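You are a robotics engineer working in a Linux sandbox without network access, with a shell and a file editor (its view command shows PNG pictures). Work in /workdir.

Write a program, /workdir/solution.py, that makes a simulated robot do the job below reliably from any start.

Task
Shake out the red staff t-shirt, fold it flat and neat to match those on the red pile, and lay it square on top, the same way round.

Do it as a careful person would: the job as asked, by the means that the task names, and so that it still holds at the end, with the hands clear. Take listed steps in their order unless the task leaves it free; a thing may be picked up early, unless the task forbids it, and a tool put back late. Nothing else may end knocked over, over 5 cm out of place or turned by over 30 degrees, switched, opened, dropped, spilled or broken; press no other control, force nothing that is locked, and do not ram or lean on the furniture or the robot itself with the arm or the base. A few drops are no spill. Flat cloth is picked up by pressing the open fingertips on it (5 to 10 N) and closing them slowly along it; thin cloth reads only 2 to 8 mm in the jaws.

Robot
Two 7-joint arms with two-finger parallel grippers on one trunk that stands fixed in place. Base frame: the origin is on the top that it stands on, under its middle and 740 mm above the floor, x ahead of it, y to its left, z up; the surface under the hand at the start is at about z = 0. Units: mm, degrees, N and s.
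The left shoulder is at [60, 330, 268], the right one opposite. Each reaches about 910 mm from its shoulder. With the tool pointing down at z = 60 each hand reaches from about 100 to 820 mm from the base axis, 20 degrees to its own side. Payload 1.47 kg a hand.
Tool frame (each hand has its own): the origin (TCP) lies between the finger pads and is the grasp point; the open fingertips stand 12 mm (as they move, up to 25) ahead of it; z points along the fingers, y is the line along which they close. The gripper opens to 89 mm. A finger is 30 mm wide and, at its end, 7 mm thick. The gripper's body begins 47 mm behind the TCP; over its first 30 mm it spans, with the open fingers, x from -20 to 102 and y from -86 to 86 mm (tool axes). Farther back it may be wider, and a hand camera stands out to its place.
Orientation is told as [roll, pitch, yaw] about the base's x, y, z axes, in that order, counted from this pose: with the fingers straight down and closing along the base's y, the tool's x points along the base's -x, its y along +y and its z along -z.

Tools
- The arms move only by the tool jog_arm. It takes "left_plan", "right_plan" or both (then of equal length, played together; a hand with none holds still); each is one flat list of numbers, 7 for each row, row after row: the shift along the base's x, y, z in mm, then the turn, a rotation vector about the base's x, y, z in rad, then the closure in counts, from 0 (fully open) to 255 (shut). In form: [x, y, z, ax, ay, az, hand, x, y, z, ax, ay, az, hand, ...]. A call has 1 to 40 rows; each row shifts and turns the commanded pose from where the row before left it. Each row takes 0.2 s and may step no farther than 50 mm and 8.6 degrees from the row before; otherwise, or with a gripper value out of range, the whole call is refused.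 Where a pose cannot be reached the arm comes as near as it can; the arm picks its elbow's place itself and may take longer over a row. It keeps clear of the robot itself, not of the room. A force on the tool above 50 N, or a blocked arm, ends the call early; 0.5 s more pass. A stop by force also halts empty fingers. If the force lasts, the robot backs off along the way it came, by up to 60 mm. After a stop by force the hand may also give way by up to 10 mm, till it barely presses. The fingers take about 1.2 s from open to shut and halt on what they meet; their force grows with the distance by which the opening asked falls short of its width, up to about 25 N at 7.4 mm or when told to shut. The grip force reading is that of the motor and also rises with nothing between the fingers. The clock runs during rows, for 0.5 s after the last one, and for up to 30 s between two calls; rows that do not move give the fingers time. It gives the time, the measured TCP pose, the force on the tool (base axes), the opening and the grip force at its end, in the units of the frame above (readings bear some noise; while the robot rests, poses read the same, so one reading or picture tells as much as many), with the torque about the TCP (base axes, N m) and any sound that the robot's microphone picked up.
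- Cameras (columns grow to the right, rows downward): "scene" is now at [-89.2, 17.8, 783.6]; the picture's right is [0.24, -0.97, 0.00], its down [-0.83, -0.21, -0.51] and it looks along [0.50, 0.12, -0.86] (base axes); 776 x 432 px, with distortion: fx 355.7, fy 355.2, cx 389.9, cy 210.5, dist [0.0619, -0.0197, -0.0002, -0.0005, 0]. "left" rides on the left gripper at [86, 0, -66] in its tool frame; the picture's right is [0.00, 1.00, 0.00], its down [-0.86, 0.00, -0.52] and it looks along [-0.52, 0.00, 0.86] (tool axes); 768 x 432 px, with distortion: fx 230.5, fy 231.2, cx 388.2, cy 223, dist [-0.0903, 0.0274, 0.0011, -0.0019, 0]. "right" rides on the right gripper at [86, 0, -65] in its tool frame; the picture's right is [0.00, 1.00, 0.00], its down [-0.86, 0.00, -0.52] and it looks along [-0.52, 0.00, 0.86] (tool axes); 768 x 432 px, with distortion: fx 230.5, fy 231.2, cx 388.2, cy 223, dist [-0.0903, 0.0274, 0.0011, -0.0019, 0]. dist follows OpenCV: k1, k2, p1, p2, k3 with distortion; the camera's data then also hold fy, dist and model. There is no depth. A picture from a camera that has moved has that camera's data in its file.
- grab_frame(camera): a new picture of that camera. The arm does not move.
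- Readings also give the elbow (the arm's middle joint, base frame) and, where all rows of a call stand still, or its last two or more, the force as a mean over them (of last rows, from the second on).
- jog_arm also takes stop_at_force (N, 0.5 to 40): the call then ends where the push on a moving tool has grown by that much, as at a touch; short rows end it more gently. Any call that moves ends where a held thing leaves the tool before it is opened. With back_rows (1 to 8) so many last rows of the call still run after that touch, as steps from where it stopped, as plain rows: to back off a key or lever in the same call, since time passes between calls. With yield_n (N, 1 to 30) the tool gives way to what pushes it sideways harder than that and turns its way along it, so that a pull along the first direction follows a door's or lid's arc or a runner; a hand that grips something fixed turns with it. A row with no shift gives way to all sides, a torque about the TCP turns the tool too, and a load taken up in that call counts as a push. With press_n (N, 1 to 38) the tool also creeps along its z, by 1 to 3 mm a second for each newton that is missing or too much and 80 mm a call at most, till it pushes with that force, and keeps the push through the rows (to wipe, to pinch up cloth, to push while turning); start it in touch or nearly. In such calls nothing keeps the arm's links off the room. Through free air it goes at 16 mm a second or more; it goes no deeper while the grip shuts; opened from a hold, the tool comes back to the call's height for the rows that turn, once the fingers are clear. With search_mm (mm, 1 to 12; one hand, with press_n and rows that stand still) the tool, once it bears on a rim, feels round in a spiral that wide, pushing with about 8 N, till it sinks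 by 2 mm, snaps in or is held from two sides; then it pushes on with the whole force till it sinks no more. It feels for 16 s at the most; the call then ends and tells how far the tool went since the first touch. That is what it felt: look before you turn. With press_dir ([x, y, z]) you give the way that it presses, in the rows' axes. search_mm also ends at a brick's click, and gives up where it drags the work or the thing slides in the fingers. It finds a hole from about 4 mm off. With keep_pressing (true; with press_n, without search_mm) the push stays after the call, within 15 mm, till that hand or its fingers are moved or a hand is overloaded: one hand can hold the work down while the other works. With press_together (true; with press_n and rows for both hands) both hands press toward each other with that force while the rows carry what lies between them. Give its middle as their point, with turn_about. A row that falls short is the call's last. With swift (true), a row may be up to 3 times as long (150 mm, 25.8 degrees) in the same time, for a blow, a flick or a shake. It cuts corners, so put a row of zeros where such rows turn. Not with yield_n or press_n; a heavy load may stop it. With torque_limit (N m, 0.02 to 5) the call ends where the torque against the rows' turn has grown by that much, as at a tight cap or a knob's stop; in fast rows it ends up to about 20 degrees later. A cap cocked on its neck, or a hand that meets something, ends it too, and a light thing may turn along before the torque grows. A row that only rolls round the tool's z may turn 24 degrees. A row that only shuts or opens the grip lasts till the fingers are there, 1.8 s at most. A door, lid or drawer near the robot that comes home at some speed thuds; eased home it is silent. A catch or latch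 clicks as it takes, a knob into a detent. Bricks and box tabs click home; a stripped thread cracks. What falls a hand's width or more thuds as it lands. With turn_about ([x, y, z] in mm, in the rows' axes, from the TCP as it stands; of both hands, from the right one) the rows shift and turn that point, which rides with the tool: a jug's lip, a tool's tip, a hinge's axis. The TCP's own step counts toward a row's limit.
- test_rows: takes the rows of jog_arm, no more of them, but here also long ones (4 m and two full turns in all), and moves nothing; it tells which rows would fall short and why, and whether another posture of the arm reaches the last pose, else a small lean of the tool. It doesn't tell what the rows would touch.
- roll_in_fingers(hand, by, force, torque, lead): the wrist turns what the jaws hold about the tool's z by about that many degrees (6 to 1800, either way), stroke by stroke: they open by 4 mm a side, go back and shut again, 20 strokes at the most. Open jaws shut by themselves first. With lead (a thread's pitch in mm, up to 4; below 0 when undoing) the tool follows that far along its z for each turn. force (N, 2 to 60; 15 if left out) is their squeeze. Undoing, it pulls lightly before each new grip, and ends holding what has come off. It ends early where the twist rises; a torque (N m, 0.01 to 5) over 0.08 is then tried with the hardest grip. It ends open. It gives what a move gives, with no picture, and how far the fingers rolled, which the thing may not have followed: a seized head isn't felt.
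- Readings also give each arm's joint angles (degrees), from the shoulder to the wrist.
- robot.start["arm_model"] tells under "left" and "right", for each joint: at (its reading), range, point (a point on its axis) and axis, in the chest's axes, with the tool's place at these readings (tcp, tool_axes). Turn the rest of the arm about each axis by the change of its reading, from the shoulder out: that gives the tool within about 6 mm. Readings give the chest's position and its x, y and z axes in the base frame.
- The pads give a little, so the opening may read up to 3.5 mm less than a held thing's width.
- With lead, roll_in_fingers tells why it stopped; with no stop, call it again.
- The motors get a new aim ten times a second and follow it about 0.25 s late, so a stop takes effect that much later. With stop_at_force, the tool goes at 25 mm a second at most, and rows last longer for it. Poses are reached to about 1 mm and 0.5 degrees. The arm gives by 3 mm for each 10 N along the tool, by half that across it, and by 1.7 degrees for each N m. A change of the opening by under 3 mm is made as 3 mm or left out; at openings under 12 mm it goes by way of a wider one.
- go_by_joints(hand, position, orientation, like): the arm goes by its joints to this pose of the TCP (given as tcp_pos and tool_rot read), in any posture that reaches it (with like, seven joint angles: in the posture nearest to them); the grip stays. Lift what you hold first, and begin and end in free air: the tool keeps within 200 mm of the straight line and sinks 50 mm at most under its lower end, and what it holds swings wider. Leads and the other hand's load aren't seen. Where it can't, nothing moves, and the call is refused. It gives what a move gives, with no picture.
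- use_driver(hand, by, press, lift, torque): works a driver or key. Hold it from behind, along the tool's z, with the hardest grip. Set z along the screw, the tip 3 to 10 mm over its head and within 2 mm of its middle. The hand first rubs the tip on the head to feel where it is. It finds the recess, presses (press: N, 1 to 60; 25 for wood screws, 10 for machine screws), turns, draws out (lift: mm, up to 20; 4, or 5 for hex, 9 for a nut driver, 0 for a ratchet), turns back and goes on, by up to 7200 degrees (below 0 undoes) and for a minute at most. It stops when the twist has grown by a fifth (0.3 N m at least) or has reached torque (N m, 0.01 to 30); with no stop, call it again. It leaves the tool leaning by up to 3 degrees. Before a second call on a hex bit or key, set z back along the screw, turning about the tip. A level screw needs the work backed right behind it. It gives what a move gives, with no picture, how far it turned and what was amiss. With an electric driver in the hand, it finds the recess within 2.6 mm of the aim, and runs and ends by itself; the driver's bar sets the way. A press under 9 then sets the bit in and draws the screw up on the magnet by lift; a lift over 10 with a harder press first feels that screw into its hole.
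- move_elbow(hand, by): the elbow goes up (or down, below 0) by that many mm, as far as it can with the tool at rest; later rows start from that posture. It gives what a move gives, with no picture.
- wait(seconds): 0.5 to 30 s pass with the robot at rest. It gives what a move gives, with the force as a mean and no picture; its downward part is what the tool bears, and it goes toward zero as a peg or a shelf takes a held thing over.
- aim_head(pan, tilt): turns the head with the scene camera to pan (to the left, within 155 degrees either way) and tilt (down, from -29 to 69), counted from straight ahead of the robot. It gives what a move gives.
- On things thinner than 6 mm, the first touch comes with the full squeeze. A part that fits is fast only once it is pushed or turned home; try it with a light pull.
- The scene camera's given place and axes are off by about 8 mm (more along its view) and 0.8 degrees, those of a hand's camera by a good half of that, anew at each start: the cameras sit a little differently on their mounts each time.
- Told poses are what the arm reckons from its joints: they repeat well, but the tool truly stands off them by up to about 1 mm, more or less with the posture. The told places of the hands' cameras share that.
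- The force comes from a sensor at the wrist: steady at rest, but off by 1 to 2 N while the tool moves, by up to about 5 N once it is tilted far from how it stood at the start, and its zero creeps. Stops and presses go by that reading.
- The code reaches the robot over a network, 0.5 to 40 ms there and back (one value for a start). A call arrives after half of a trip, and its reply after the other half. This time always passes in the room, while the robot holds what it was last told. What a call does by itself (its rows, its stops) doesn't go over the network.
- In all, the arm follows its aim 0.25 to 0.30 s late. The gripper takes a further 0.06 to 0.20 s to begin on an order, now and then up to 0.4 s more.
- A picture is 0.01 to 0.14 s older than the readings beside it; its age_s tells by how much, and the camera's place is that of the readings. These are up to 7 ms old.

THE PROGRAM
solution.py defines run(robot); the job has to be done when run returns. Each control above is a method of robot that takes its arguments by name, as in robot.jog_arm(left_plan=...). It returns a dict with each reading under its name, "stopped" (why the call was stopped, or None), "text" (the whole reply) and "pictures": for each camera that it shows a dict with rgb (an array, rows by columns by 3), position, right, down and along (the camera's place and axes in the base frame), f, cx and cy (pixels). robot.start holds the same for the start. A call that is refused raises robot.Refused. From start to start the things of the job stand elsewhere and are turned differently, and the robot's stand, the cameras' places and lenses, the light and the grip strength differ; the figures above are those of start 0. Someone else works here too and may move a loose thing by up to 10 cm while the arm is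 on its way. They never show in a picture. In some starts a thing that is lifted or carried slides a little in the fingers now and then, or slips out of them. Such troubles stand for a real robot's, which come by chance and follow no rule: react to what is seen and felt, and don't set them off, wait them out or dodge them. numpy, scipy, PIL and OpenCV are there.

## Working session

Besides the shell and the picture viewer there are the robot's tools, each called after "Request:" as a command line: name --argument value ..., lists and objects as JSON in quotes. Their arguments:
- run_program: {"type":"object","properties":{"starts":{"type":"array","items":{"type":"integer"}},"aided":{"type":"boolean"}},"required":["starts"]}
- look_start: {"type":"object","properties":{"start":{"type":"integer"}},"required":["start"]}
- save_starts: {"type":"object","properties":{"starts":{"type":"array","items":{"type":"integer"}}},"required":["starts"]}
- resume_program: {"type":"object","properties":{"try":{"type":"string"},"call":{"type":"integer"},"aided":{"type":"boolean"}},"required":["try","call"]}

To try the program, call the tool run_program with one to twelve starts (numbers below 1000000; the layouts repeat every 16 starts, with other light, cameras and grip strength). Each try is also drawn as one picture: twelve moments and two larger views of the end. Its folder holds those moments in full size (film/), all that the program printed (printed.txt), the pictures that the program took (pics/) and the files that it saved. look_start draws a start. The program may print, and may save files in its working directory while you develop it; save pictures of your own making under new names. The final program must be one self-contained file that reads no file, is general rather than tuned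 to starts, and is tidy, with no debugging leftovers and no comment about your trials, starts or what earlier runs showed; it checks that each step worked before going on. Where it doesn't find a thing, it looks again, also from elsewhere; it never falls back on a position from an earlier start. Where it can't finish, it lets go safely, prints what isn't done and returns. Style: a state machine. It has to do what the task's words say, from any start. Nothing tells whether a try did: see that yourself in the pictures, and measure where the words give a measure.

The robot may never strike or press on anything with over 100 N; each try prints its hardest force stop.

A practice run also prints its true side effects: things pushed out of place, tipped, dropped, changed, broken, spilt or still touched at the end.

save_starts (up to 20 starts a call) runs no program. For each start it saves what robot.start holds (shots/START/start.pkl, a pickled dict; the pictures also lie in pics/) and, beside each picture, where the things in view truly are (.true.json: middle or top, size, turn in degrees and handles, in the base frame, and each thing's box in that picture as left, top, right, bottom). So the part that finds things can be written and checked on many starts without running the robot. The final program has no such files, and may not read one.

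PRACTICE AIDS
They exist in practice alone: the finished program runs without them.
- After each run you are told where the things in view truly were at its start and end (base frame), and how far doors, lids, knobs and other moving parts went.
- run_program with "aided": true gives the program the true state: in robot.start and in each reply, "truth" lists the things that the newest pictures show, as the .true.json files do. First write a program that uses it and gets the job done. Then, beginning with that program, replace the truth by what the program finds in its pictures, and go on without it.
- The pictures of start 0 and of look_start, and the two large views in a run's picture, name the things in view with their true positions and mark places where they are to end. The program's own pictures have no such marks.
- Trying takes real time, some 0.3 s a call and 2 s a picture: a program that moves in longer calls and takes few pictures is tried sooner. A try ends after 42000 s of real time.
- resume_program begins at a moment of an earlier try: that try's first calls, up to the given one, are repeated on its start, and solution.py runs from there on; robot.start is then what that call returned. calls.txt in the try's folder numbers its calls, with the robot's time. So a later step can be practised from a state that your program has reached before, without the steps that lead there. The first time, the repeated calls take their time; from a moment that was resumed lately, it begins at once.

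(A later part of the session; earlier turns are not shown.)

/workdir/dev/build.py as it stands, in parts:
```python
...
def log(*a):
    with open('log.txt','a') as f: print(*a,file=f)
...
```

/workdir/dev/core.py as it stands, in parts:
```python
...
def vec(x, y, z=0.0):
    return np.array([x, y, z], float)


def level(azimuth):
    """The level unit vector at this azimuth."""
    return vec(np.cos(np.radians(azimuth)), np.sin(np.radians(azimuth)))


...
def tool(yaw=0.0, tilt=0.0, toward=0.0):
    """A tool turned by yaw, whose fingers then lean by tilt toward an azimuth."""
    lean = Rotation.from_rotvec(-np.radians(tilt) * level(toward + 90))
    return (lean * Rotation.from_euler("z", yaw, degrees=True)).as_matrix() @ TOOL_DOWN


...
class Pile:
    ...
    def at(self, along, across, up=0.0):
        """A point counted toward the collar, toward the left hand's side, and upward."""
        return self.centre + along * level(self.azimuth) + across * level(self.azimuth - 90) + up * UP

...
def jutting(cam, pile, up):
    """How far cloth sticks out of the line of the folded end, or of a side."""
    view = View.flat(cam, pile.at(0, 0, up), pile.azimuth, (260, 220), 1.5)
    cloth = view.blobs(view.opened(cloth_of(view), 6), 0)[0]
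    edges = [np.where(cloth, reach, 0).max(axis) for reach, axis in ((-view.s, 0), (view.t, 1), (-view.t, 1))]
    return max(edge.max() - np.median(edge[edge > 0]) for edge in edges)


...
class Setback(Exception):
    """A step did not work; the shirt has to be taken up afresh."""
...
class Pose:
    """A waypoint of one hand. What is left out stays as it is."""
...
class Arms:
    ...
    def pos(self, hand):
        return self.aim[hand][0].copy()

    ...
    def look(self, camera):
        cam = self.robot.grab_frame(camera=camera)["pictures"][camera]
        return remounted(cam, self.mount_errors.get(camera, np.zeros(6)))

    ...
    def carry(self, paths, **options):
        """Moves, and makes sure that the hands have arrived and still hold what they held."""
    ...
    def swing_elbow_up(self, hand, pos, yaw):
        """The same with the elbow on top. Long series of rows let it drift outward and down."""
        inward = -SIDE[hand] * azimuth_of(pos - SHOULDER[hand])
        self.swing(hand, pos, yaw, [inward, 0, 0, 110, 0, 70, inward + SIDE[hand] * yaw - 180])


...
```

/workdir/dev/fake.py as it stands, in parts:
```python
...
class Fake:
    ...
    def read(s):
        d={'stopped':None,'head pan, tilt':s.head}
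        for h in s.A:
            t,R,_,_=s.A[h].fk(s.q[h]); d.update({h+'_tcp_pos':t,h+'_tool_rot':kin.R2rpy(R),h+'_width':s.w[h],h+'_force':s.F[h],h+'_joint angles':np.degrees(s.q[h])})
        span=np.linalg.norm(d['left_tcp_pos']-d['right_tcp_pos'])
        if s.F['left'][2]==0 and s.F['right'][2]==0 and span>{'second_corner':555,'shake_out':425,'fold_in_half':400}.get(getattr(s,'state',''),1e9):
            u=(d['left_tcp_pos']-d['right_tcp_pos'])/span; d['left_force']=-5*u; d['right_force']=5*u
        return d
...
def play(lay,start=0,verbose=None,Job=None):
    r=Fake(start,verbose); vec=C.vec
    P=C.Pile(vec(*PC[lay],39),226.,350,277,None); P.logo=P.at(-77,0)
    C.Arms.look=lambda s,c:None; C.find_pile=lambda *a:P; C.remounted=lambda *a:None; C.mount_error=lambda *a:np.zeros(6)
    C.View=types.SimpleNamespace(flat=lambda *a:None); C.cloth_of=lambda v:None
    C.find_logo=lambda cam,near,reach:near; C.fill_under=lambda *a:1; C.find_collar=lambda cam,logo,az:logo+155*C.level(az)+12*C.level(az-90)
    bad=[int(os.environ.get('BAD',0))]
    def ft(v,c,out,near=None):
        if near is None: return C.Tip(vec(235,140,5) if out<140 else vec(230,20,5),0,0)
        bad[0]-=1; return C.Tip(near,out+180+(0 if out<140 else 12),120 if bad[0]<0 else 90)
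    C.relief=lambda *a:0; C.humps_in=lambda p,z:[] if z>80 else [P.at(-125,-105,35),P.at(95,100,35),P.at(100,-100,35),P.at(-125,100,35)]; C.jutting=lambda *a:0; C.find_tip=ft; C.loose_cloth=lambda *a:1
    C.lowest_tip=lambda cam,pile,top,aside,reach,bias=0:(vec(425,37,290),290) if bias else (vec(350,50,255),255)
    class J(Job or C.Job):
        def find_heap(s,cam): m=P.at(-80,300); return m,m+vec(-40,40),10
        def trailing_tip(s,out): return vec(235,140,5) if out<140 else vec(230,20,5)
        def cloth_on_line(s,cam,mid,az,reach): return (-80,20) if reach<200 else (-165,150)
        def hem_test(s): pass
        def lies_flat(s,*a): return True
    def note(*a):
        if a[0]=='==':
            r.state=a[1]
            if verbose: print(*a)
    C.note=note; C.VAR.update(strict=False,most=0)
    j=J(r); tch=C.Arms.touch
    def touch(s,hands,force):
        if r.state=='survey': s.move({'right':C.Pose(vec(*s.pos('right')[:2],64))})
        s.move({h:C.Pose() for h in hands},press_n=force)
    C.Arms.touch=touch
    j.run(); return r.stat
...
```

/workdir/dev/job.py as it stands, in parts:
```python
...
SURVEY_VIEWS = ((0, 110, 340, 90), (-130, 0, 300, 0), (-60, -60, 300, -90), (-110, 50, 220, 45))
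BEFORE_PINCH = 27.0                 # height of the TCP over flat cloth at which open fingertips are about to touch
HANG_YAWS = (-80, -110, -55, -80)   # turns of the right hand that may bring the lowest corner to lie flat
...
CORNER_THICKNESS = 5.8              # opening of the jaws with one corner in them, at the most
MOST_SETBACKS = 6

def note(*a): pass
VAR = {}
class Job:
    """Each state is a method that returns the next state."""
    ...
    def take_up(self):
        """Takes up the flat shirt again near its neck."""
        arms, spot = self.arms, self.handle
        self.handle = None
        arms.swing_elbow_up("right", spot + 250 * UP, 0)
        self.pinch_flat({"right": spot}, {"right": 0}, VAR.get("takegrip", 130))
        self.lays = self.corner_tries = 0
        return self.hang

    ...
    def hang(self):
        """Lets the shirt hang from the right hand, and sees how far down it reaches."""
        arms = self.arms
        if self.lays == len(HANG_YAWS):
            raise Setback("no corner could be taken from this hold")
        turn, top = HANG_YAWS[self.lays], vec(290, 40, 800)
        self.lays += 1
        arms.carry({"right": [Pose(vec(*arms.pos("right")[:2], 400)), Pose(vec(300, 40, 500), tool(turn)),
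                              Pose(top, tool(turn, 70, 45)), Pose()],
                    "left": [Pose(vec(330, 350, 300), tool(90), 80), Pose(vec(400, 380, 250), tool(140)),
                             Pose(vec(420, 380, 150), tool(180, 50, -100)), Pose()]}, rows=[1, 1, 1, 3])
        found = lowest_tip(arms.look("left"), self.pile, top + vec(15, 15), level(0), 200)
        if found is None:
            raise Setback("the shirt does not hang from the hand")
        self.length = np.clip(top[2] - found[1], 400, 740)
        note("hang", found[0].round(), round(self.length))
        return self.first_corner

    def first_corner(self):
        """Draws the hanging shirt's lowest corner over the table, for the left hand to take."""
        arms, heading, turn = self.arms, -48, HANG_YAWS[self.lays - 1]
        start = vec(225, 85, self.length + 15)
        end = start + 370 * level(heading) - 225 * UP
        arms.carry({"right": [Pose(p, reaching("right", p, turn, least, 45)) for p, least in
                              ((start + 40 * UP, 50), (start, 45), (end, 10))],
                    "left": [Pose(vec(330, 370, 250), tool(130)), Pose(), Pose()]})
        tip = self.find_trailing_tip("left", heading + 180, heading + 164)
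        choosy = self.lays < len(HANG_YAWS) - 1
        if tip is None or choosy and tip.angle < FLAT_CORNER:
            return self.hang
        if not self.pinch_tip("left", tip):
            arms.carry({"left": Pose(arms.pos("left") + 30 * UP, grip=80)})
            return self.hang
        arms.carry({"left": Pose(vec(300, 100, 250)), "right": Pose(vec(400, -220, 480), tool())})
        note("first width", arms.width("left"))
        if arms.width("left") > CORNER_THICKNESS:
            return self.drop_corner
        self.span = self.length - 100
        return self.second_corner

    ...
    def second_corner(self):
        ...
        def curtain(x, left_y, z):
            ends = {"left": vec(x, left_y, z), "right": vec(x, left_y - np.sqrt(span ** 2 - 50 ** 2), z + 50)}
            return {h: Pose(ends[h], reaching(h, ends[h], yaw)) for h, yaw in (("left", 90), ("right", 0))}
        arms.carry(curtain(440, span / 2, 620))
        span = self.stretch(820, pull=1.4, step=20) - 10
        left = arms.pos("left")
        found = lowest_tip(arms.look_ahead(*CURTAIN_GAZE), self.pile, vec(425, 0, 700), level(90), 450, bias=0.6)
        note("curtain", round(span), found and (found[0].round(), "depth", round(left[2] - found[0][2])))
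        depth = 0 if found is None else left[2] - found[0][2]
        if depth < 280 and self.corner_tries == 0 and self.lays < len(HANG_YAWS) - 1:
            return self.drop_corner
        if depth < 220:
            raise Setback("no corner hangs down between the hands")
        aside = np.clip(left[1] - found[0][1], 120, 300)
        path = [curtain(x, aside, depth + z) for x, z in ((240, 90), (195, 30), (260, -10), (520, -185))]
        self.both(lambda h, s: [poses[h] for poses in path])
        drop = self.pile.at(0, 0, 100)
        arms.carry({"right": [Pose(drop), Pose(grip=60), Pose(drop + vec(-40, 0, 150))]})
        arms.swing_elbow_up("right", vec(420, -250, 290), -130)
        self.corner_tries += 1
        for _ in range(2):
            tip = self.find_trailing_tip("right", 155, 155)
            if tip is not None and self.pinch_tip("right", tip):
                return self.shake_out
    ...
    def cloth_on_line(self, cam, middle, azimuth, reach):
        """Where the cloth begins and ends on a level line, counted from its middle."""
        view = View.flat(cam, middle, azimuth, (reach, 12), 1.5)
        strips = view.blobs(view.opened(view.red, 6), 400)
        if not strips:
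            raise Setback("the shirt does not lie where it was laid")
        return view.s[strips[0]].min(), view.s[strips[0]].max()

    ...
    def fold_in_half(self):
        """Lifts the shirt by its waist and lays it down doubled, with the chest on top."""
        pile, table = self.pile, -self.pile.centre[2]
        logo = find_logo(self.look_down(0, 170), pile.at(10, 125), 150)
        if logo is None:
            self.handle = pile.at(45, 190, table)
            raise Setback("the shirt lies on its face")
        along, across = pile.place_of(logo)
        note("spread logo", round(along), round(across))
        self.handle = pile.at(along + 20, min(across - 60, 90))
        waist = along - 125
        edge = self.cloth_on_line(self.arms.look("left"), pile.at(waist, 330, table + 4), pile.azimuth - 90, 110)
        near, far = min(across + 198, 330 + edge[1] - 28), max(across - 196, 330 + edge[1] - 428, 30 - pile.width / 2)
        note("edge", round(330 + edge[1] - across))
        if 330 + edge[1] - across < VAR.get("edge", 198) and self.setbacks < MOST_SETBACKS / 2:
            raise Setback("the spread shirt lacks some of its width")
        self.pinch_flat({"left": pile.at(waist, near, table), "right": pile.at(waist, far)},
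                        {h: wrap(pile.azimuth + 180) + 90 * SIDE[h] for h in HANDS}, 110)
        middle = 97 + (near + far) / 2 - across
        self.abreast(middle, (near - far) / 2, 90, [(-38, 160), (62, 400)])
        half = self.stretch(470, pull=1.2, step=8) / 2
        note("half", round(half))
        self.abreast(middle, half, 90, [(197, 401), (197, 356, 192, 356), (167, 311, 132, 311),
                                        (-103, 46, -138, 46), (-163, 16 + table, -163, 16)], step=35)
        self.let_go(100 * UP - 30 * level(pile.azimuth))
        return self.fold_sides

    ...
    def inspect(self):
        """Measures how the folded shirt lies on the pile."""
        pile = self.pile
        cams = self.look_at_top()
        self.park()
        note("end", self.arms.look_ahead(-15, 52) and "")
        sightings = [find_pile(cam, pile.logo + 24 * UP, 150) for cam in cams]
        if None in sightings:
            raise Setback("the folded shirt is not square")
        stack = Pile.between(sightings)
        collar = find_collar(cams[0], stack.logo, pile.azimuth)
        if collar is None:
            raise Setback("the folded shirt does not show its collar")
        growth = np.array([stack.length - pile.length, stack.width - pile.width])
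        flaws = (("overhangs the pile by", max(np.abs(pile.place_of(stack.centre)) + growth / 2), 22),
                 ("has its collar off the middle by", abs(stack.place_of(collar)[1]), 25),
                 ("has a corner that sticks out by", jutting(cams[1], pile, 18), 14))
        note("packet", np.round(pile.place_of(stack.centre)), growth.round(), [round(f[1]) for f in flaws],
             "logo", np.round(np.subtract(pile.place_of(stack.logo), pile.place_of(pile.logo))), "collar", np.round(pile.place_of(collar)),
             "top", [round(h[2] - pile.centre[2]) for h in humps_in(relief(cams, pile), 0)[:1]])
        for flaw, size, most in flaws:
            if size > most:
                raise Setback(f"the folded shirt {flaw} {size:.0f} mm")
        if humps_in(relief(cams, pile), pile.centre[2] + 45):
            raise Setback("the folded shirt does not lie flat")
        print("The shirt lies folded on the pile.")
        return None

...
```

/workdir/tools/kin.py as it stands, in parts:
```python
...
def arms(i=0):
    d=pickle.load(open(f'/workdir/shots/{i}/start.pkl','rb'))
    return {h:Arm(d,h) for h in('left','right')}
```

```bash
cd /workdir && cp -r dev dev_v8 && python - <<'E'
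def sub(path,old,new,n=1):
    s=open(path).read(); assert s.count(old)==n,(old,s.count(old)); open(path,'w').write(s.replace(old,new))
J='dev/job.py'
s=open(J).read()
a=s.index('BEFORE_PINCH = '); b=s.index('MOST_SETBACKS = ')
s=s[:a]+'''HANG_YAWS = (-80, -115, -145, -55, -80, -115, -145, -80)     # turns that may bring the lowest corner to lie flat
BEFORE_PINCH = 27.0     # height of the TCP over flat cloth at which open fingertips are about to touch it
FLAT_CORNER = 104       # angle that a corner fills at the least if it is not folded over
BLUNT_CORNER = 135      # angle beyond which the hem bulges out past the corner
CORNER_THICKNESS = 5.8  # opening of the jaws with one corner in them, at the most
CORNER_DEPTH = 370      # how far the hem's free corner hangs under the held one, even where it curls out of sight
'''+s[b:]
open(J,'w').write(s)
sub(J,'''        choosy = self.lays < len(HANG_YAWS) - 1
        if tip is None or choosy and tip.angle < FLAT_CORNER:
            return self.hang
''','''        choosy = self.lays < len(HANG_YAWS) / 2
        if tip is None or choosy and tip.angle < FLAT_CORNER:
            return self.hang
        tip.point += np.clip(tip.angle - BLUNT_CORNER, 0, 30) * level(tip.inward + 70)
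''')
sub(J,'''        if depth < 280 and self.corner_tries == 0 and self.lays < len(HANG_YAWS) - 1:''','''        if depth < 275 and self.corner_tries == 0 and self.lays < len(HANG_YAWS) / 2:''')
sub(J,'''        aside = np.clip(left[1] - found[0][1], 120, 300)
        path = [curtain(x, aside, depth + z) for x, z in ((240, 90), (195, 30), (260, -10), (520, -185))]
''','''        aside, depth = np.clip(left[1] - found[0][1], 120, 300), max(depth, CORNER_DEPTH)
        path = [curtain(x, aside, depth + z) for x, z in ((240, 95), (195, 40), (260, -10), (520, -185))]
''')
sub(J,'''        if 330 + edge[1] - across < VAR.get("edge", 198) and self.setbacks < MOST_SETBACKS / 2:
            raise Setback("the spread shirt lacks some of its width")
''','')
sub(J,'''        edge = self.cloth_on_line(self.arms.look("left"), pile.at(waist, 330, table + 4), pile.azimuth - 90, 110)
        near, far = min(across + 198, 330 + edge[1] - 28), max(across - 196, 330 + edge[1] - 428, 30 - pile.width / 2)
        note("edge", round(330 + edge[1] - across))
''','''        beside = pile.at(waist, 330, table + 4)
        edge = 330 + self.cloth_on_line(self.arms.look("left"), beside, pile.azimuth - 90, 110)[1]
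        near, far = min(across + 198, edge - 28), max(across - 196, edge - 428, 30 - pile.width / 2)
        note("edge", round(edge - across))
''')
sub(J,'VAR.get("takegrip", 130)','150')
sub(J,'growth / 2), 22)','growth / 2), 27)')
sub(J,'jutting(cams[1], pile, 18), 14))','min(jutting(cam, pile, 18) for cam in cams), 15))')
open('dev/e7.py','w').write('''# whole job, then a forced recovery from the packet and the whole job again
class E(Job):
    passes=0
    def inspect(s):
        try: Job.inspect(s)
        except Setback as e: log('gate',e); print(e)
        s.passes+=1
        if s.passes==1: raise Setback('forced from packet')
def setup(n):
    VAR.update(most=2); return E
''')
E
python dev/build.py dev dev/e7.py; for b in 1 2 3; do BAD=$b python dev/fake.py | grep "^hang\|^first_c\|^second_c\|:"; done; cat dev/t13.py | head -5
```

```text
hang           left  | e  0 z482 q1  39 m 14/4 | e  0 z482 q1  39 m 14/4 | e  0 z482 q1  39 m 14/4 | e  0 z482 q1  39 m 14/4 | e  0 z482 q1  39 m 14/4
hang           right | e  0 z533 q1  72 m 43/7 | e  0 z537 q1  69 m 37/7 | e  0 z553 q1  65 m 38/7 | e  0 z557 q1  66 m 45/7 | e  0 z550 q1  69 m 44/7
first_corner   left  | e  0 z492 q1  38 m 12/4 | e  0 z492 q1  38 m 12/4 | e  0 z492 q1  38 m 12/4 | e  0 z492 q1  38 m 12/4 | e  0 z492 q1  38 m 12/4
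first_corner   right | e  0 z526 q1 101 m 42/7 | e  0 z532 q1  97 m 39/7 | e  0 z535 q1  92 m 36/7 | e  0 z535 q1  94 m 37/7 | e  0 z531 q1  98 m 40/7
second_corner  left  | e  0 z472 q1  33 m 44/4 | e  0 z472 q1  33 m 44/4 | e  0 z472 q1  33 m 44/4 | e  0 z472 q1  33 m 44/4 | e  0 z472 q1  33 m 44/4
second_corner  right | e  0 z399 q1 125 m 29/7 | e  0 z409 q1 125 m 28/7 | e  0 z438 q1 114 m 26/7 | e  0 z436 q1 103 m 27/7 | e  0 z418 q1 114 m 28/7
hang           left  | e  0 z482 q1  39 m 14/4 | e  0 z482 q1  39 m 14/4 | e  0 z482 q1  39 m 14/4 | e  0 z482 q1  39 m 14/4 | e  0 z482 q1  39 m 14/4
hang           right | e  0 z533 q1  86 m 43/7 | e  0 z537 q1  82 m 37/7 | e  0 z553 q1  78 m 38/7 | e  0 z554 q1  79 m 45/7 | e  0 z550 q1  82 m 44/7
first_corner   left  | e  0 z492 q1  42 m 12/4 | e  0 z492 q1  42 m 12/4 | e  0 z492 q1  42 m 12/4 | e  0 z492 q1  42 m 12/4 | e  0 z492 q1  42 m 12/4
first_corner   right | e  0 z488 q1 120 m 54/6 | e  0 z494 q1 117 m 53/7 | e  0 z502 q1 114 m 50/7 | e  0 z500 q1 115 m 51/7 | e  0 z494 q1 117 m 53/7
second_corner  left  | e  0 z472 q1  37 m 44/4 | e  0 z472 q1  37 m 44/4 | e  0 z472 q1  37 m 44/4 | e  0 z472 q1  37 m 44/4 | e  0 z472 q1  37 m 44/4
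second_corner  right | e  0 z297 q1 131 m 28/2 | e  0 z310 q1 129 m 32/2 | e  0 z323 q1 117 m 33/7 | e  0 z309 q1 115 m 31/2 | e  0 z303 q1 121 m 30/2
hang           left  | e  0 z482 q1  39 m 14/4 | e  0 z482 q1  39 m 14/4 | e  0 z482 q1  39 m 14/4 | e  0 z482 q1  39 m 14/4 | e  0 z482 q1  39 m 14/4
hang           right | e  0 z532 q1 133 m 41/1 | e  0 z537 q1 123 m 37/7 | e  0 z543 q1 114 m 38/7 | e  0 z542 q1 117 m 45/7 | e  0 z537 q1 124 m 44/7
first_corner   left  | e  0 z492 q1  46 m 12/4 | e  0 z492 q1  46 m 12/4 | e  0 z492 q1  46 m 12/4 | e  0 z492 q1  46 m 12/4 | e  0 z492 q1  46 m 12/4
first_corner   right | e  0 z433 q1 125 m 49/1 | e  0 z449 q1 122 m 52/1 | e  0 z468 q1 118 m 54/7 | e  0 z463 q1 120 m 54/6 | e  0 z448 q1 122 m 52/1
second_corner  left  | e  0 z473 q1  42 m 44/4 | e  0 z473 q1  42 m 44/4 | e  0 z473 q1  42 m 44/4 | e  0 z473 q1  42 m 44/4 | e  0 z473 q1  42 m 44/4
second_corner  right | e  0 z263 q1 135 m 21/2 | e  0 z282 q1 132 m 25/2 | e  0 z295 q1 120 m 28/2 | e  0 z277 q1 119 m 24/2 | e  0 z270 q1 125 m 23/2
import sys; sys.path[:0]=['/workdir/tools','/workdir/dev']
from sheet import *
def turn_of(cam,logo):
    v=View.flat(cam,logo,226,(110,130),1.0); ink=ink_of(v); bowl=logos_in(v)[0]
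    c=v.centre(bowl); s=v.s-v.s[bowl].mean(); t=v.t-v.t[bowl].mean()
```

```bash
cd /workdir && python - <<'E'
def sub(path,old,new,n=1):
    s=open(path).read(); assert s.count(old)==n,(old,s.count(old)); open(path,'w').write(s.replace(old,new))
J='dev/job.py'
sub(J,'''        turn, top = HANG_YAWS[self.lays], vec(290, 40, 800)
        self.lays += 1
        arms.carry({"right": [Pose(vec(*arms.pos("right")[:2], 400)), Pose(vec(300, 40, 500), tool(turn)),
                              Pose(top, tool(turn, 70, 45)), Pose()],
                    "left": [Pose(vec(330, 350, 300), tool(90), 80), Pose(vec(400, 380, 250), tool(140)),
                             Pose(vec(420, 380, 150), tool(180, 50, -100)), Pose()]}, rows=[1, 1, 1, 3])
''','''        turn, halfway, top = HANG_YAWS[self.lays], vec(300, 40, 500), vec(290, 40, 800)
        self.lays += 1
        arms.carry({"right": [Pose(vec(*arms.pos("right")[:2], 400)), Pose(halfway, tool(turn))],
                    "left": [Pose(vec(330, 350, 300), tool(90), 80), Pose(vec(400, 380, 250), tool(140))]})
        if self.lays > 1:
            arms.swing_elbow_up("right", halfway, turn)
        arms.carry({"right": [Pose(top, tool(turn, 70, 45)), Pose()],
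                    "left": [Pose(vec(420, 380, 150), tool(180, 50, -100)), Pose()]}, rows=3)
''')
sub('dev/fake.py',"120 if bad[0]<0 else 90)","120 if bad[0]<0 else 90) if bad[0]<0 or bad[0]%2 and False else None")
sub('dev/fake.py',"(vec(350,50,255),255)","(vec(350,50,255),800-int(os.environ.get('LEN',545)))")
E
python dev/build.py dev dev/e7.py; for b in "0 545" "2 545" "3 545" "7 545" "1 705" "2 705" "2 740" "3 740"; do set -- $b; echo $b; BAD=$1 LEN=$2 python dev/fake.py | grep "^hang  *right\|^first_c.* right\|^second_c.* right\|:"; done; grep -n -B6 "did not get" runs/040_start227/log.txt | cut -c1-220
```

```text
0 545
hang           right | e  0 z533 q1  60 m 43/7 | e  0 z537 q1  57 m 37/7 | e  0 z553 q1  53 m 38/7 | e  0 z557 q1  57 m 45/7 | e  0 z550 q1  57 m 44/7
first_corner   right | e  0 z537 q1  77 m 29/7 | e  0 z537 q1  73 m 28/7 | e  0 z538 q1  68 m 26/7 | e  0 z538 q1  69 m 26/7 | e  0 z537 q1  73 m 28/7
second_corner  right | e  0 z456 q1 128 m 21/7 | e  0 z460 q1 132 m 20/7 | e  0 z463 q1 122 m 12/7 | e  0 z463 q1  92 m 15/7 | e  0 z460 q1 113 m 20/7
2 545
hang           right | e  0 z533 q1  68 m 43/7 | e  0 z537 q1  67 m 37/7 | e  0 z553 q1  67 m 38/7 | e  0 z557 q1  67 m 45/7 | e  0 z550 q1  67 m 44/7
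first_corner   right | e  0 z537 q1  92 m 36/7 | e  0 z537 q1  92 m 36/7 | e  0 z537 q1  92 m 36/7 | e  0 z537 q1  92 m 36/7 | e  0 z537 q1  92 m 36/7
second_corner  right | e  0 z441 q1 125 m 26/7 | e  0 z433 q1 126 m 26/7 | e  0 z440 q1 114 m 26/7 | e  0 z441 q1 103 m 26/7 | e  0 z441 q1 113 m 26/7
3 545
hang           right | e  0 z533 q1  80 m 43/7 | e  0 z537 q1  80 m 37/7 | e  0 z553 q1  80 m 38/7 | e  0 z557 q1  80 m 45/7 | e  0 z550 q1  80 m 44/7
first_corner   right | e  0 z537 q1  70 m 26/7 | e  0 z537 q1  70 m 26/7 | e  0 z537 q1  70 m 26/7 | e  0 z537 q1  70 m 26/7 | e  0 z537 q1  70 m 26/7
second_corner  right | e  0 z462 q1 133 m 16/7 | e  0 z462 q1 134 m 16/7 | e  0 z462 q1 120 m 16/7 | e  0 z462 q1  92 m 16/7 | e  0 z462 q1 115 m 16/7
7 545
hang           right | e  0 z533 q1  80 m 43/7 | e  0 z537 q1  80 m 37/7 | e  0 z553 q1  80 m 38/7 | e  0 z557 q1  80 m 45/7 | e  0 z550 q1  80 m 44/7
first_corner   right | e  0 z537 q1  75 m 28/7 | e  0 z537 q1  75 m 28/7 | e  0 z537 q1  75 m 28/7 | e  0 z537 q1  75 m 28/7 | e  0 z537 q1  75 m 28/7
second_corner  right | e  0 z458 q1 129 m 21/7 | e  0 z458 q1 131 m 21/7 | e  0 z458 q1 116 m 21/7 | e  0 z458 q1  96 m 21/7 | e  0 z458 q1 113 m 21/7
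1 705
hang           right | e  0 z533 q1  61 m 43/7 | e  0 z537 q1  59 m 37/7 | e  0 z553 q1  59 m 38/7 | e  0 z557 q1  59 m 45/7 | e  0 z550 q1  59 m 44/7
first_corner   right | e  0 z557 q1  66 m 25/7 | e  0 z557 q1  66 m 25/7 | e  0 z557 q1  66 m 25/7 | e  0 z557 q1  66 m 25/7 | e  0 z557 q1  66 m 25/7
second_corner  right | e  0 z458 q1 132 m 14/7 | e  0 z458 q1 134 m 14/7 | e  0 z458 q1 120 m 14/7 | e  0 z458 q1  90 m 14/7 | e  0 z458 q1 115 m 14/7
2 705
hang           right | e  0 z533 q1  61 m 43/7 | e  0 z537 q1  60 m 37/7 | e  0 z553 q1  60 m 38/7 | e  0 z557 q1  60 m 45/7 | e  0 z550 q1  60 m 44/7
first_corner   right | e  0 z555 q1  71 m 27/7 | e  0 z555 q1  71 m 27/7 | e  0 z555 q1  71 m 27/7 | e  0 z555 q1  71 m 27/7 | e  0 z555 q1  71 m 27/7
second_corner  right | e  0 z455 q1 129 m 18/7 | e  0 z455 q1 131 m 18/7 | e  0 z455 q1 117 m 18/7 | e  0 z455 q1  94 m 18/7 | e  0 z455 q1 113 m 18/7
2 740
hang           right | e  0 z533 q1  61 m 43/7 | e  0 z537 q1  61 m 37/7 | e  0 z553 q1  61 m 38/7 | e  0 z557 q1  61 m 45/7 | e  0 z550 q1  61 m 44/7
first_corner   right | e  0 z556 q1  67 m 25/7 | e  0 z556 q1  67 m 25/7 | e  0 z556 q1  67 m 25/7 | e  0 z556 q1  67 m 25/7 | e  0 z556 q1  67 m 25/7
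second_corner  right | e  0 z452 q1 130 m 15/7 | e  0 z452 q1 132 m 15/7 | e  0 z452 q1 117 m 15/7 | e  0 z452 q1  93 m 15/7 | e  0 z452 q1 113 m 15/7
3 740
hang           right | e  0 z533 q1  72 m 43/7 | e  0 z537 q1  72 m 37/7 | e  0 z553 q1  72 m 38/7 | e  0 z557 q1  72 m 45/7 | e  0 z550 q1  72 m 44/7
first_corner   right | e  0 z559 q1  59 m 22/7 | e  0 z559 q1  57 m 22/7 | e  0 z559 q1  57 m 22/7 | e  0 z559 q1  57 m 22/7 | e  0 z559 q1  57 m 22/7
second_corner  right | e  0 z459 q1 136 m  1/7 | e  0 z459 q1 137 m  2/7 | e  0 z459 q1 124 m  2/7 | e  0 z459 q1  80 m  2/7 | e  0 z459 q1  89 m  0/7
358-jog t=312.0 L[248, 73, 26][0, 0, 57] F[1.0, 0.7, 5.9] w45.6 R[473, -190, 482][10, 2, -55] F[0.1, 0.0, -1.0] w3.1 
359-    q [32, -2, 23, 160, 1, 21, -70] [82, -17, -51, 87, -11, 94, -96]
360-jog t=314.2 L[253, 68, 28][-2, 0, 57] F[8.8, -6.2, 8.3] w4.4 R[473, -190, 482][10, 2, -55] F[-0.1, 0.1, -1.1] w3.1 
361-    q [32, -2, 23, 160, 1, 20, -69] [82, -17, -51, 87, -11, 94, -96]
362-jog t=317.1 L[292, 107, 243][0, 0, 57] F[0.2, -0.1, -0.8] w4.0 R[400, -220, 477][0, 0, 0] F[-0.1, 0.3, -0.8] w2.7 
363-    q [30, -30, 12, 142, 6, 68, -84] [92, -30, -46, 90, -23, 110, -138]
364:setback a hand did not get where it was sent
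```

Request:
run_program --starts '[290,291,292,293,294,295,296,297,298,299,300,305]' --aided true

```text
start 290: the program ran to its end; ended at 464 s after 263 calls; force stops 0; side effects: none; picture: runs/043_start290/film.png
truly, at the start (base frame, mm): red staff t-shirt middle [337.0, 6.0, 46.0], its own corners (two of the hem, then the upper outer ends) [[350.0, -101.0, 2.0], [349.0, -64.0, 1.0], [420.0, -58.0, 30.0], [408.0, -65.0, 4.0]], the middle of its top edge [327.0, 66.0, 80.0], 12% lying open; folded staff t-shirt middle [538.0, -265.0, 29.0], turned 136.0 degrees; folded staff t-shirt middle [537.0, -272.0, 9.0], turned 134.0 degrees
truly, at the end (base frame, mm): red staff t-shirt middle [544.0, -259.0, 50.0], its own corners (two of the hem, then the upper outer ends) [[495.0, -390.0, 46.0], [417.0, -298.0, 47.0], [506.0, -333.0, 53.0], [470.0, -291.0, 40.0]], the middle of its top edge [416.0, -386.0, 41.0], 30% lying open; laundry basket middle [286.0, -534.0, 45.0], turned 135.0 degrees; folded staff t-shirt middle [538.0, -264.0, 29.0], turned 136.0 degrees
The shirt lies folded on the pile.
inspect: forced from packet
The shirt lies folded on the pile.

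start 291: the program ran to its end; ended at 450 s after 264 calls; force stops 0; side effects: none; picture: runs/043_start291/film.png
truly, at the start (base frame, mm): red staff t-shirt middle [275.0, 6.0, 46.0], its own corners (two of the hem, then the upper outer ends) [[284.0, -100.0, 2.0], [285.0, -64.0, 1.0], [356.0, -60.0, 30.0], [343.0, -67.0, 4.0]], the middle of its top edge [268.0, 68.0, 80.0], 12% lying open; folded staff t-shirt middle [467.0, -265.0, 29.0], turned 136.0 degrees; folded staff t-shirt middle [467.0, -272.0, 9.0], turned 134.0 degrees
truly, at the end (base frame, mm): red staff t-shirt middle [471.0, -262.0, 50.0], its own corners (two of the hem, then the upper outer ends) [[406.0, -395.0, 41.0], [343.0, -313.0, 44.0], [455.0, -334.0, 47.0], [405.0, -284.0, 40.0]], the middle of its top edge [339.0, -380.0, 41.0], 29% lying open; laundry basket middle [216.0, -534.0, 45.0], turned 135.0 degrees; folded staff t-shirt middle [468.0, -265.0, 29.0], turned 136.0 degrees; folded staff t-shirt middle [467.0, -272.0, 9.0], turned 134.0 degrees
The shirt lies folded on the pile.
inspect: forced from packet
The shirt lies folded on the pile.

start 292: the program ran to its end; ended at 477 s after 271 calls; force stops 0; side effects: none; picture: runs/043_start292/film.png
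truly, at the start (base frame, mm): red staff t-shirt middle [343.0, 74.0, 46.0], its own corners (two of the hem, then the upper outer ends) [[370.0, -29.0, 2.0], [365.0, 7.0, 1.0], [434.0, 23.0, 30.0], [423.0, 14.0, 4.0]], the middle of its top edge [325.0, 133.0, 80.0], 12% lying open; folded staff t-shirt middle [538.0, -194.0, 29.0], turned 136.0 degrees; folded staff t-shirt middle [537.0, -201.0, 9.0], turned 134.0 degrees; laundry basket middle [286.0, -463.0, 45.0], turned 135.0 degrees
truly, at the end (base frame, mm): red staff t-shirt middle [558.0, -177.0, 51.0], its own corners (two of the hem, then the upper outer ends) [[510.0, -269.0, 53.0], [456.0, -241.0, 43.0], [510.0, -259.0, 52.0], [492.0, -192.0, 40.0]], the middle of its top edge [432.0, -318.0, 41.0], 30% lying open; laundry basket middle [286.0, -463.0, 45.0], turned 135.0 degrees
The shirt lies folded on the pile.
inspect: forced from packet
The shirt lies folded on the pile.

start 293: the program ran to its end; ended at 464 s after 268 calls; force stops 0; side effects: none; picture: runs/043_start293/film.png
truly, at the start (base frame, mm): red staff t-shirt middle [344.0, 85.0, 46.0], its own corners (two of the hem, then the upper outer ends) [[350.0, -22.0, 2.0], [352.0, 14.0, 1.0], [423.0, 17.0, 30.0], [411.0, 11.0, 4.0]], the middle of its top edge [338.0, 146.0, 80.0], 12% lying open; folded staff t-shirt middle [538.0, -194.0, 29.0], turned 136.0 degrees; folded staff t-shirt middle [537.0, -201.0, 9.0], turned 134.0 degrees
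truly, at the end (base frame, mm): red staff t-shirt middle [543.0, -185.0, 50.0], its own corners (two of the hem, then the upper outer ends) [[481.0, -302.0, 44.0], [426.0, -231.0, 53.0], [523.0, -253.0, 49.0], [456.0, -192.0, 40.0]], the middle of its top edge [411.0, -314.0, 41.0], 29% lying open; laundry basket middle [286.0, -463.0, 45.0], turned 135.0 degrees
The shirt lies folded on the pile.
inspect: forced from packet
The shirt lies folded on the pile.

start 294: the program ran to its end; ended at 456 s after 260 calls; force stops 0; side effects: none; picture: runs/043_start294/film.png
truly, at the start (base frame, mm): red staff t-shirt middle [303.0, 53.0, 47.0], its own corners (two of the hem, then the upper outer ends) [[366.0, -34.0, 2.0], [347.0, -2.0, 1.0], [406.0, 39.0, 30.0], [399.0, 26.0, 4.0]], the middle of its top edge [264.0, 101.0, 81.0], 12% lying open; folded staff t-shirt middle [538.0, -194.0, 29.0], turned 136.0 degrees; folded staff t-shirt middle [537.0, -201.0, 9.0], turned 134.0 degrees
truly, at the end (base frame, mm): red staff t-shirt middle [541.0, -188.0, 50.0], its own corners (two of the hem, then the upper outer ends) [[485.0, -320.0, 42.0], [420.0, -236.0, 42.0], [510.0, -260.0, 47.0], [459.0, -215.0, 40.0]], the middle of its top edge [415.0, -318.0, 41.0], 29% lying open; laundry basket middle [286.0, -463.0, 45.0], turned 135.0 degrees
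The shirt lies folded on the pile.
inspect: forced from packet
The shirt lies folded on the pile.

start 295: the program ran to its end; ended at 450 s after 257 calls; force stops 0; side effects: none; picture: runs/043_start295/film.png
truly, at the start (base frame, mm): red staff t-shirt middle [309.0, 57.0, 46.0], its own corners (two of the hem, then the upper outer ends) [[347.0, -43.0, 2.0], [337.0, -8.0, 1.0], [405.0, 16.0, 30.0], [395.0, 6.0, 4.0]], the middle of its top edge [285.0, 114.0, 80.0], 12% lying open; folded staff t-shirt middle [538.0, -194.0, 29.0], turned 136.0 degrees; folded staff t-shirt middle [537.0, -201.0, 9.0], turned 134.0 degrees
truly, at the end (base frame, mm): red staff t-shirt middle [549.0, -185.0, 50.0], its own corners (two of the hem, then the upper outer ends) [[482.0, -300.0, 48.0], [405.0, -223.0, 48.0], [519.0, -244.0, 48.0], [473.0, -212.0, 40.0]], the middle of its top edge [426.0, -314.0, 41.0], 29% lying open; laundry basket middle [286.0, -463.0, 45.0], turned 135.0 degrees
The shirt lies folded on the pile.
inspect: forced from packet
The shirt lies folded on the pile.

start 296: the program ran to its end; ended at 455 s after 259 calls; force stops 0; side effects: none; picture: runs/043_start296/film.png
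truly, at the start (base frame, mm): red staff t-shirt middle [327.0, 61.0, 46.0], its own corners (two of the hem, then the upper outer ends) [[332.0, -46.0, 2.0], [334.0, -9.0, 1.0], [406.0, -8.0, 30.0], [393.0, -14.0, 4.0]], the middle of its top edge [321.0, 122.0, 80.0], 12% lying open; folded staff t-shirt middle [538.0, -194.0, 29.0], turned 136.0 degrees; folded staff t-shirt middle [537.0, -201.0, 9.0], turned 134.0 degrees; laundry basket middle [286.0, -463.0, 45.0], turned 135.0 degrees
truly, at the end (base frame, mm): red staff t-shirt middle [545.0, -187.0, 50.0], its own corners (two of the hem, then the upper outer ends) [[477.0, -295.0, 42.0], [398.0, -232.0, 41.0], [526.0, -240.0, 46.0], [475.0, -224.0, 40.0]], the middle of its top edge [419.0, -314.0, 41.0], 29% lying open; laundry basket middle [286.0, -463.0, 45.0], turned 135.0 degrees
The shirt lies folded on the pile.
inspect: forced from packet
The shirt lies folded on the pile.

start 297: the program ran to its end; ended at 548 s after 295 calls; force stops 0; side effects: none; picture: runs/043_start297/film.png
truly, at the start (base frame, mm): red staff t-shirt middle [287.0, 7.0, 46.0], its own corners (two of the hem, then the upper outer ends) [[311.0, -97.0, 2.0], [307.0, -61.0, 1.0], [377.0, -46.0, 30.0], [365.0, -55.0, 4.0]], the middle of its top edge [270.0, 67.0, 80.0], 12% lying open; folded staff t-shirt middle [468.0, -265.0, 29.0], turned 136.0 degrees; folded staff t-shirt middle [467.0, -272.0, 9.0], turned 134.0 degrees
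truly, at the end (base frame, mm): red staff t-shirt middle [481.0, -246.0, 51.0], its own corners (two of the hem, then the upper outer ends) [[422.0, -375.0, 45.0], [353.0, -303.0, 41.0], [454.0, -315.0, 50.0], [399.0, -264.0, 40.0]], the middle of its top edge [352.0, -373.0, 41.0], 28% lying open; laundry basket middle [216.0, -534.0, 45.0], turned 135.0 degrees; folded staff t-shirt middle [468.0, -264.0, 29.0], turned 136.0 degrees; folded staff t-shirt middle [467.0, -272.0, 9.0], turned 134.0 degrees
the folded shirt is not square
inspect: forced from packet
The shirt lies folded on the pile.

start 298: the program ran to its end; ended at 473 s after 269 calls; force stops 0; side effects: none; picture: runs/043_start298/film.png
truly, at the start (base frame, mm): red staff t-shirt middle [352.0, 38.0, 46.0], its own corners (two of the hem, then the upper outer ends) [[388.0, -63.0, 2.0], [379.0, -27.0, 1.0], [447.0, -5.0, 30.0], [436.0, -14.0, 4.0]], the middle of its top edge [328.0, 96.0, 79.0], 12% lying open; folded staff t-shirt middle [503.0, -229.0, 29.0], turned 136.0 degrees; folded staff t-shirt middle [502.0, -236.0, 9.0], turned 134.0 degrees; laundry basket middle [251.0, -499.0, 45.0], turned 135.0 degrees
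truly, at the end (base frame, mm): red staff t-shirt middle [510.0, -224.0, 50.0], its own corners (two of the hem, then the upper outer ends) [[424.0, -351.0, 41.0], [364.0, -228.0, 54.0], [491.0, -283.0, 45.0], [433.0, -244.0, 40.0]], the middle of its top edge [383.0, -346.0, 41.0], 29% lying open; laundry basket middle [251.0, -499.0, 45.0], turned 135.0 degrees; folded staff t-shirt middle [503.0, -229.0, 29.0], turned 136.0 degrees
The shirt lies folded on the pile.
inspect: forced from packet
The shirt lies folded on the pile.

start 299: the program ran to its end; ended at 568 s after 327 calls; force stops 0; side effects: none; picture: runs/043_start299/film.png
truly, at the start (base frame, mm): red staff t-shirt middle [322.0, 81.0, 46.0], its own corners (two of the hem, then the upper outer ends) [[350.0, -23.0, 2.0], [344.0, 14.0, 1.0], [414.0, 30.0, 30.0], [402.0, 22.0, 4.0]], the middle of its top edge [303.0, 139.0, 80.0], 12% lying open; folded staff t-shirt middle [538.0, -194.0, 29.0], turned 136.0 degrees; folded staff t-shirt middle [537.0, -201.0, 9.0], turned 134.0 degrees
truly, at the end (base frame, mm): red staff t-shirt middle [325.0, 50.0, 35.0], its own corners (two of the hem, then the upper outer ends) [[343.0, 99.0, 5.0], [293.0, -108.0, 13.0], [250.0, -111.0, 7.0], [224.0, 171.0, 15.0]], the middle of its top edge [303.0, 116.0, 16.0], 18% lying open; laundry basket middle [286.0, -463.0, 45.0], turned 135.0 degrees
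the folded shirt has its collar off the middle by 34 mm
inspect: forced from packet
shake_out: the shirt would not hang open
shake_out: the shirt would not hang open
Not done: the shirt does not lie neatly folded on the pile.

start 300: the program ran to its end; ended at 615 s after 354 calls; force stops 0; side effects: none; picture: runs/043_start300/film.png
truly, at the start (base frame, mm): red staff t-shirt middle [375.0, 44.0, 46.0], its own corners (two of the hem, then the upper outer ends) [[430.0, -48.0, 2.0], [415.0, -14.0, 1.0], [477.0, 21.0, 30.0], [469.0, 9.0, 4.0]], the middle of its top edge [341.0, 95.0, 80.0], 12% lying open; folded staff t-shirt middle [574.0, -229.0, 29.0], turned 136.0 degrees; folded staff t-shirt middle [573.0, -236.0, 9.0], turned 134.0 degrees; laundry basket middle [322.0, -499.0, 45.0], turned 135.0 degrees
truly, at the end (base frame, mm): red staff t-shirt middle [354.0, -9.0, 38.0], its own corners (two of the hem, then the upper outer ends) [[464.0, -149.0, 43.0], [311.0, 126.0, 3.0], [366.0, 189.0, 9.0], [323.0, -175.0, 34.0]], the middle of its top edge [353.0, -44.0, 23.0], 17% lying open; laundry basket middle [322.0, -499.0, 45.0], turned 135.0 degrees
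shake_out: the shirt would not hang open
shake_out: the shirt would not hang open
shake_out: the shirt would not hang open
Not done: the shirt does not lie neatly folded on the pile.

start 305: the program ran to its end; ended at 535 s after 281 calls; force stops 0; side effects: none; picture: runs/043_start305/film.png
truly, at the start (base frame, mm): red staff t-shirt middle [433.0, 37.0, 46.0], its own corners (two of the hem, then the upper outer ends) [[473.0, -62.0, 2.0], [463.0, -27.0, 1.0], [530.0, -2.0, 30.0], [519.0, -12.0, 4.0]], the middle of its top edge [406.0, 93.0, 79.0], 12% lying open; folded staff t-shirt middle [574.0, -229.0, 29.0], turned 136.0 degrees; folded staff t-shirt middle [573.0, -236.0, 9.0], turned 134.0 degrees
truly, at the end (base frame, mm): red staff t-shirt middle [588.0, -99.0, -4.0], its own corners (two of the hem, then the upper outer ends) [[219.0, -114.0, 3.0], [569.0, -257.0, 41.0], [759.0, -198.0, 40.0], [524.0, 183.0, -164.0]], the middle of its top edge [759.0, -73.0, -158.0], 53% lying open; laundry basket middle [322.0, -499.0, 45.0], turned 135.0 degrees
The shirt lies folded on the pile.
inspect: forced from packet
second_corner: the shirt slipped out of the fingers
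fold_in_half: the shirt lies on its face
Not done: the shirt does not lie neatly folded on the pile.
```

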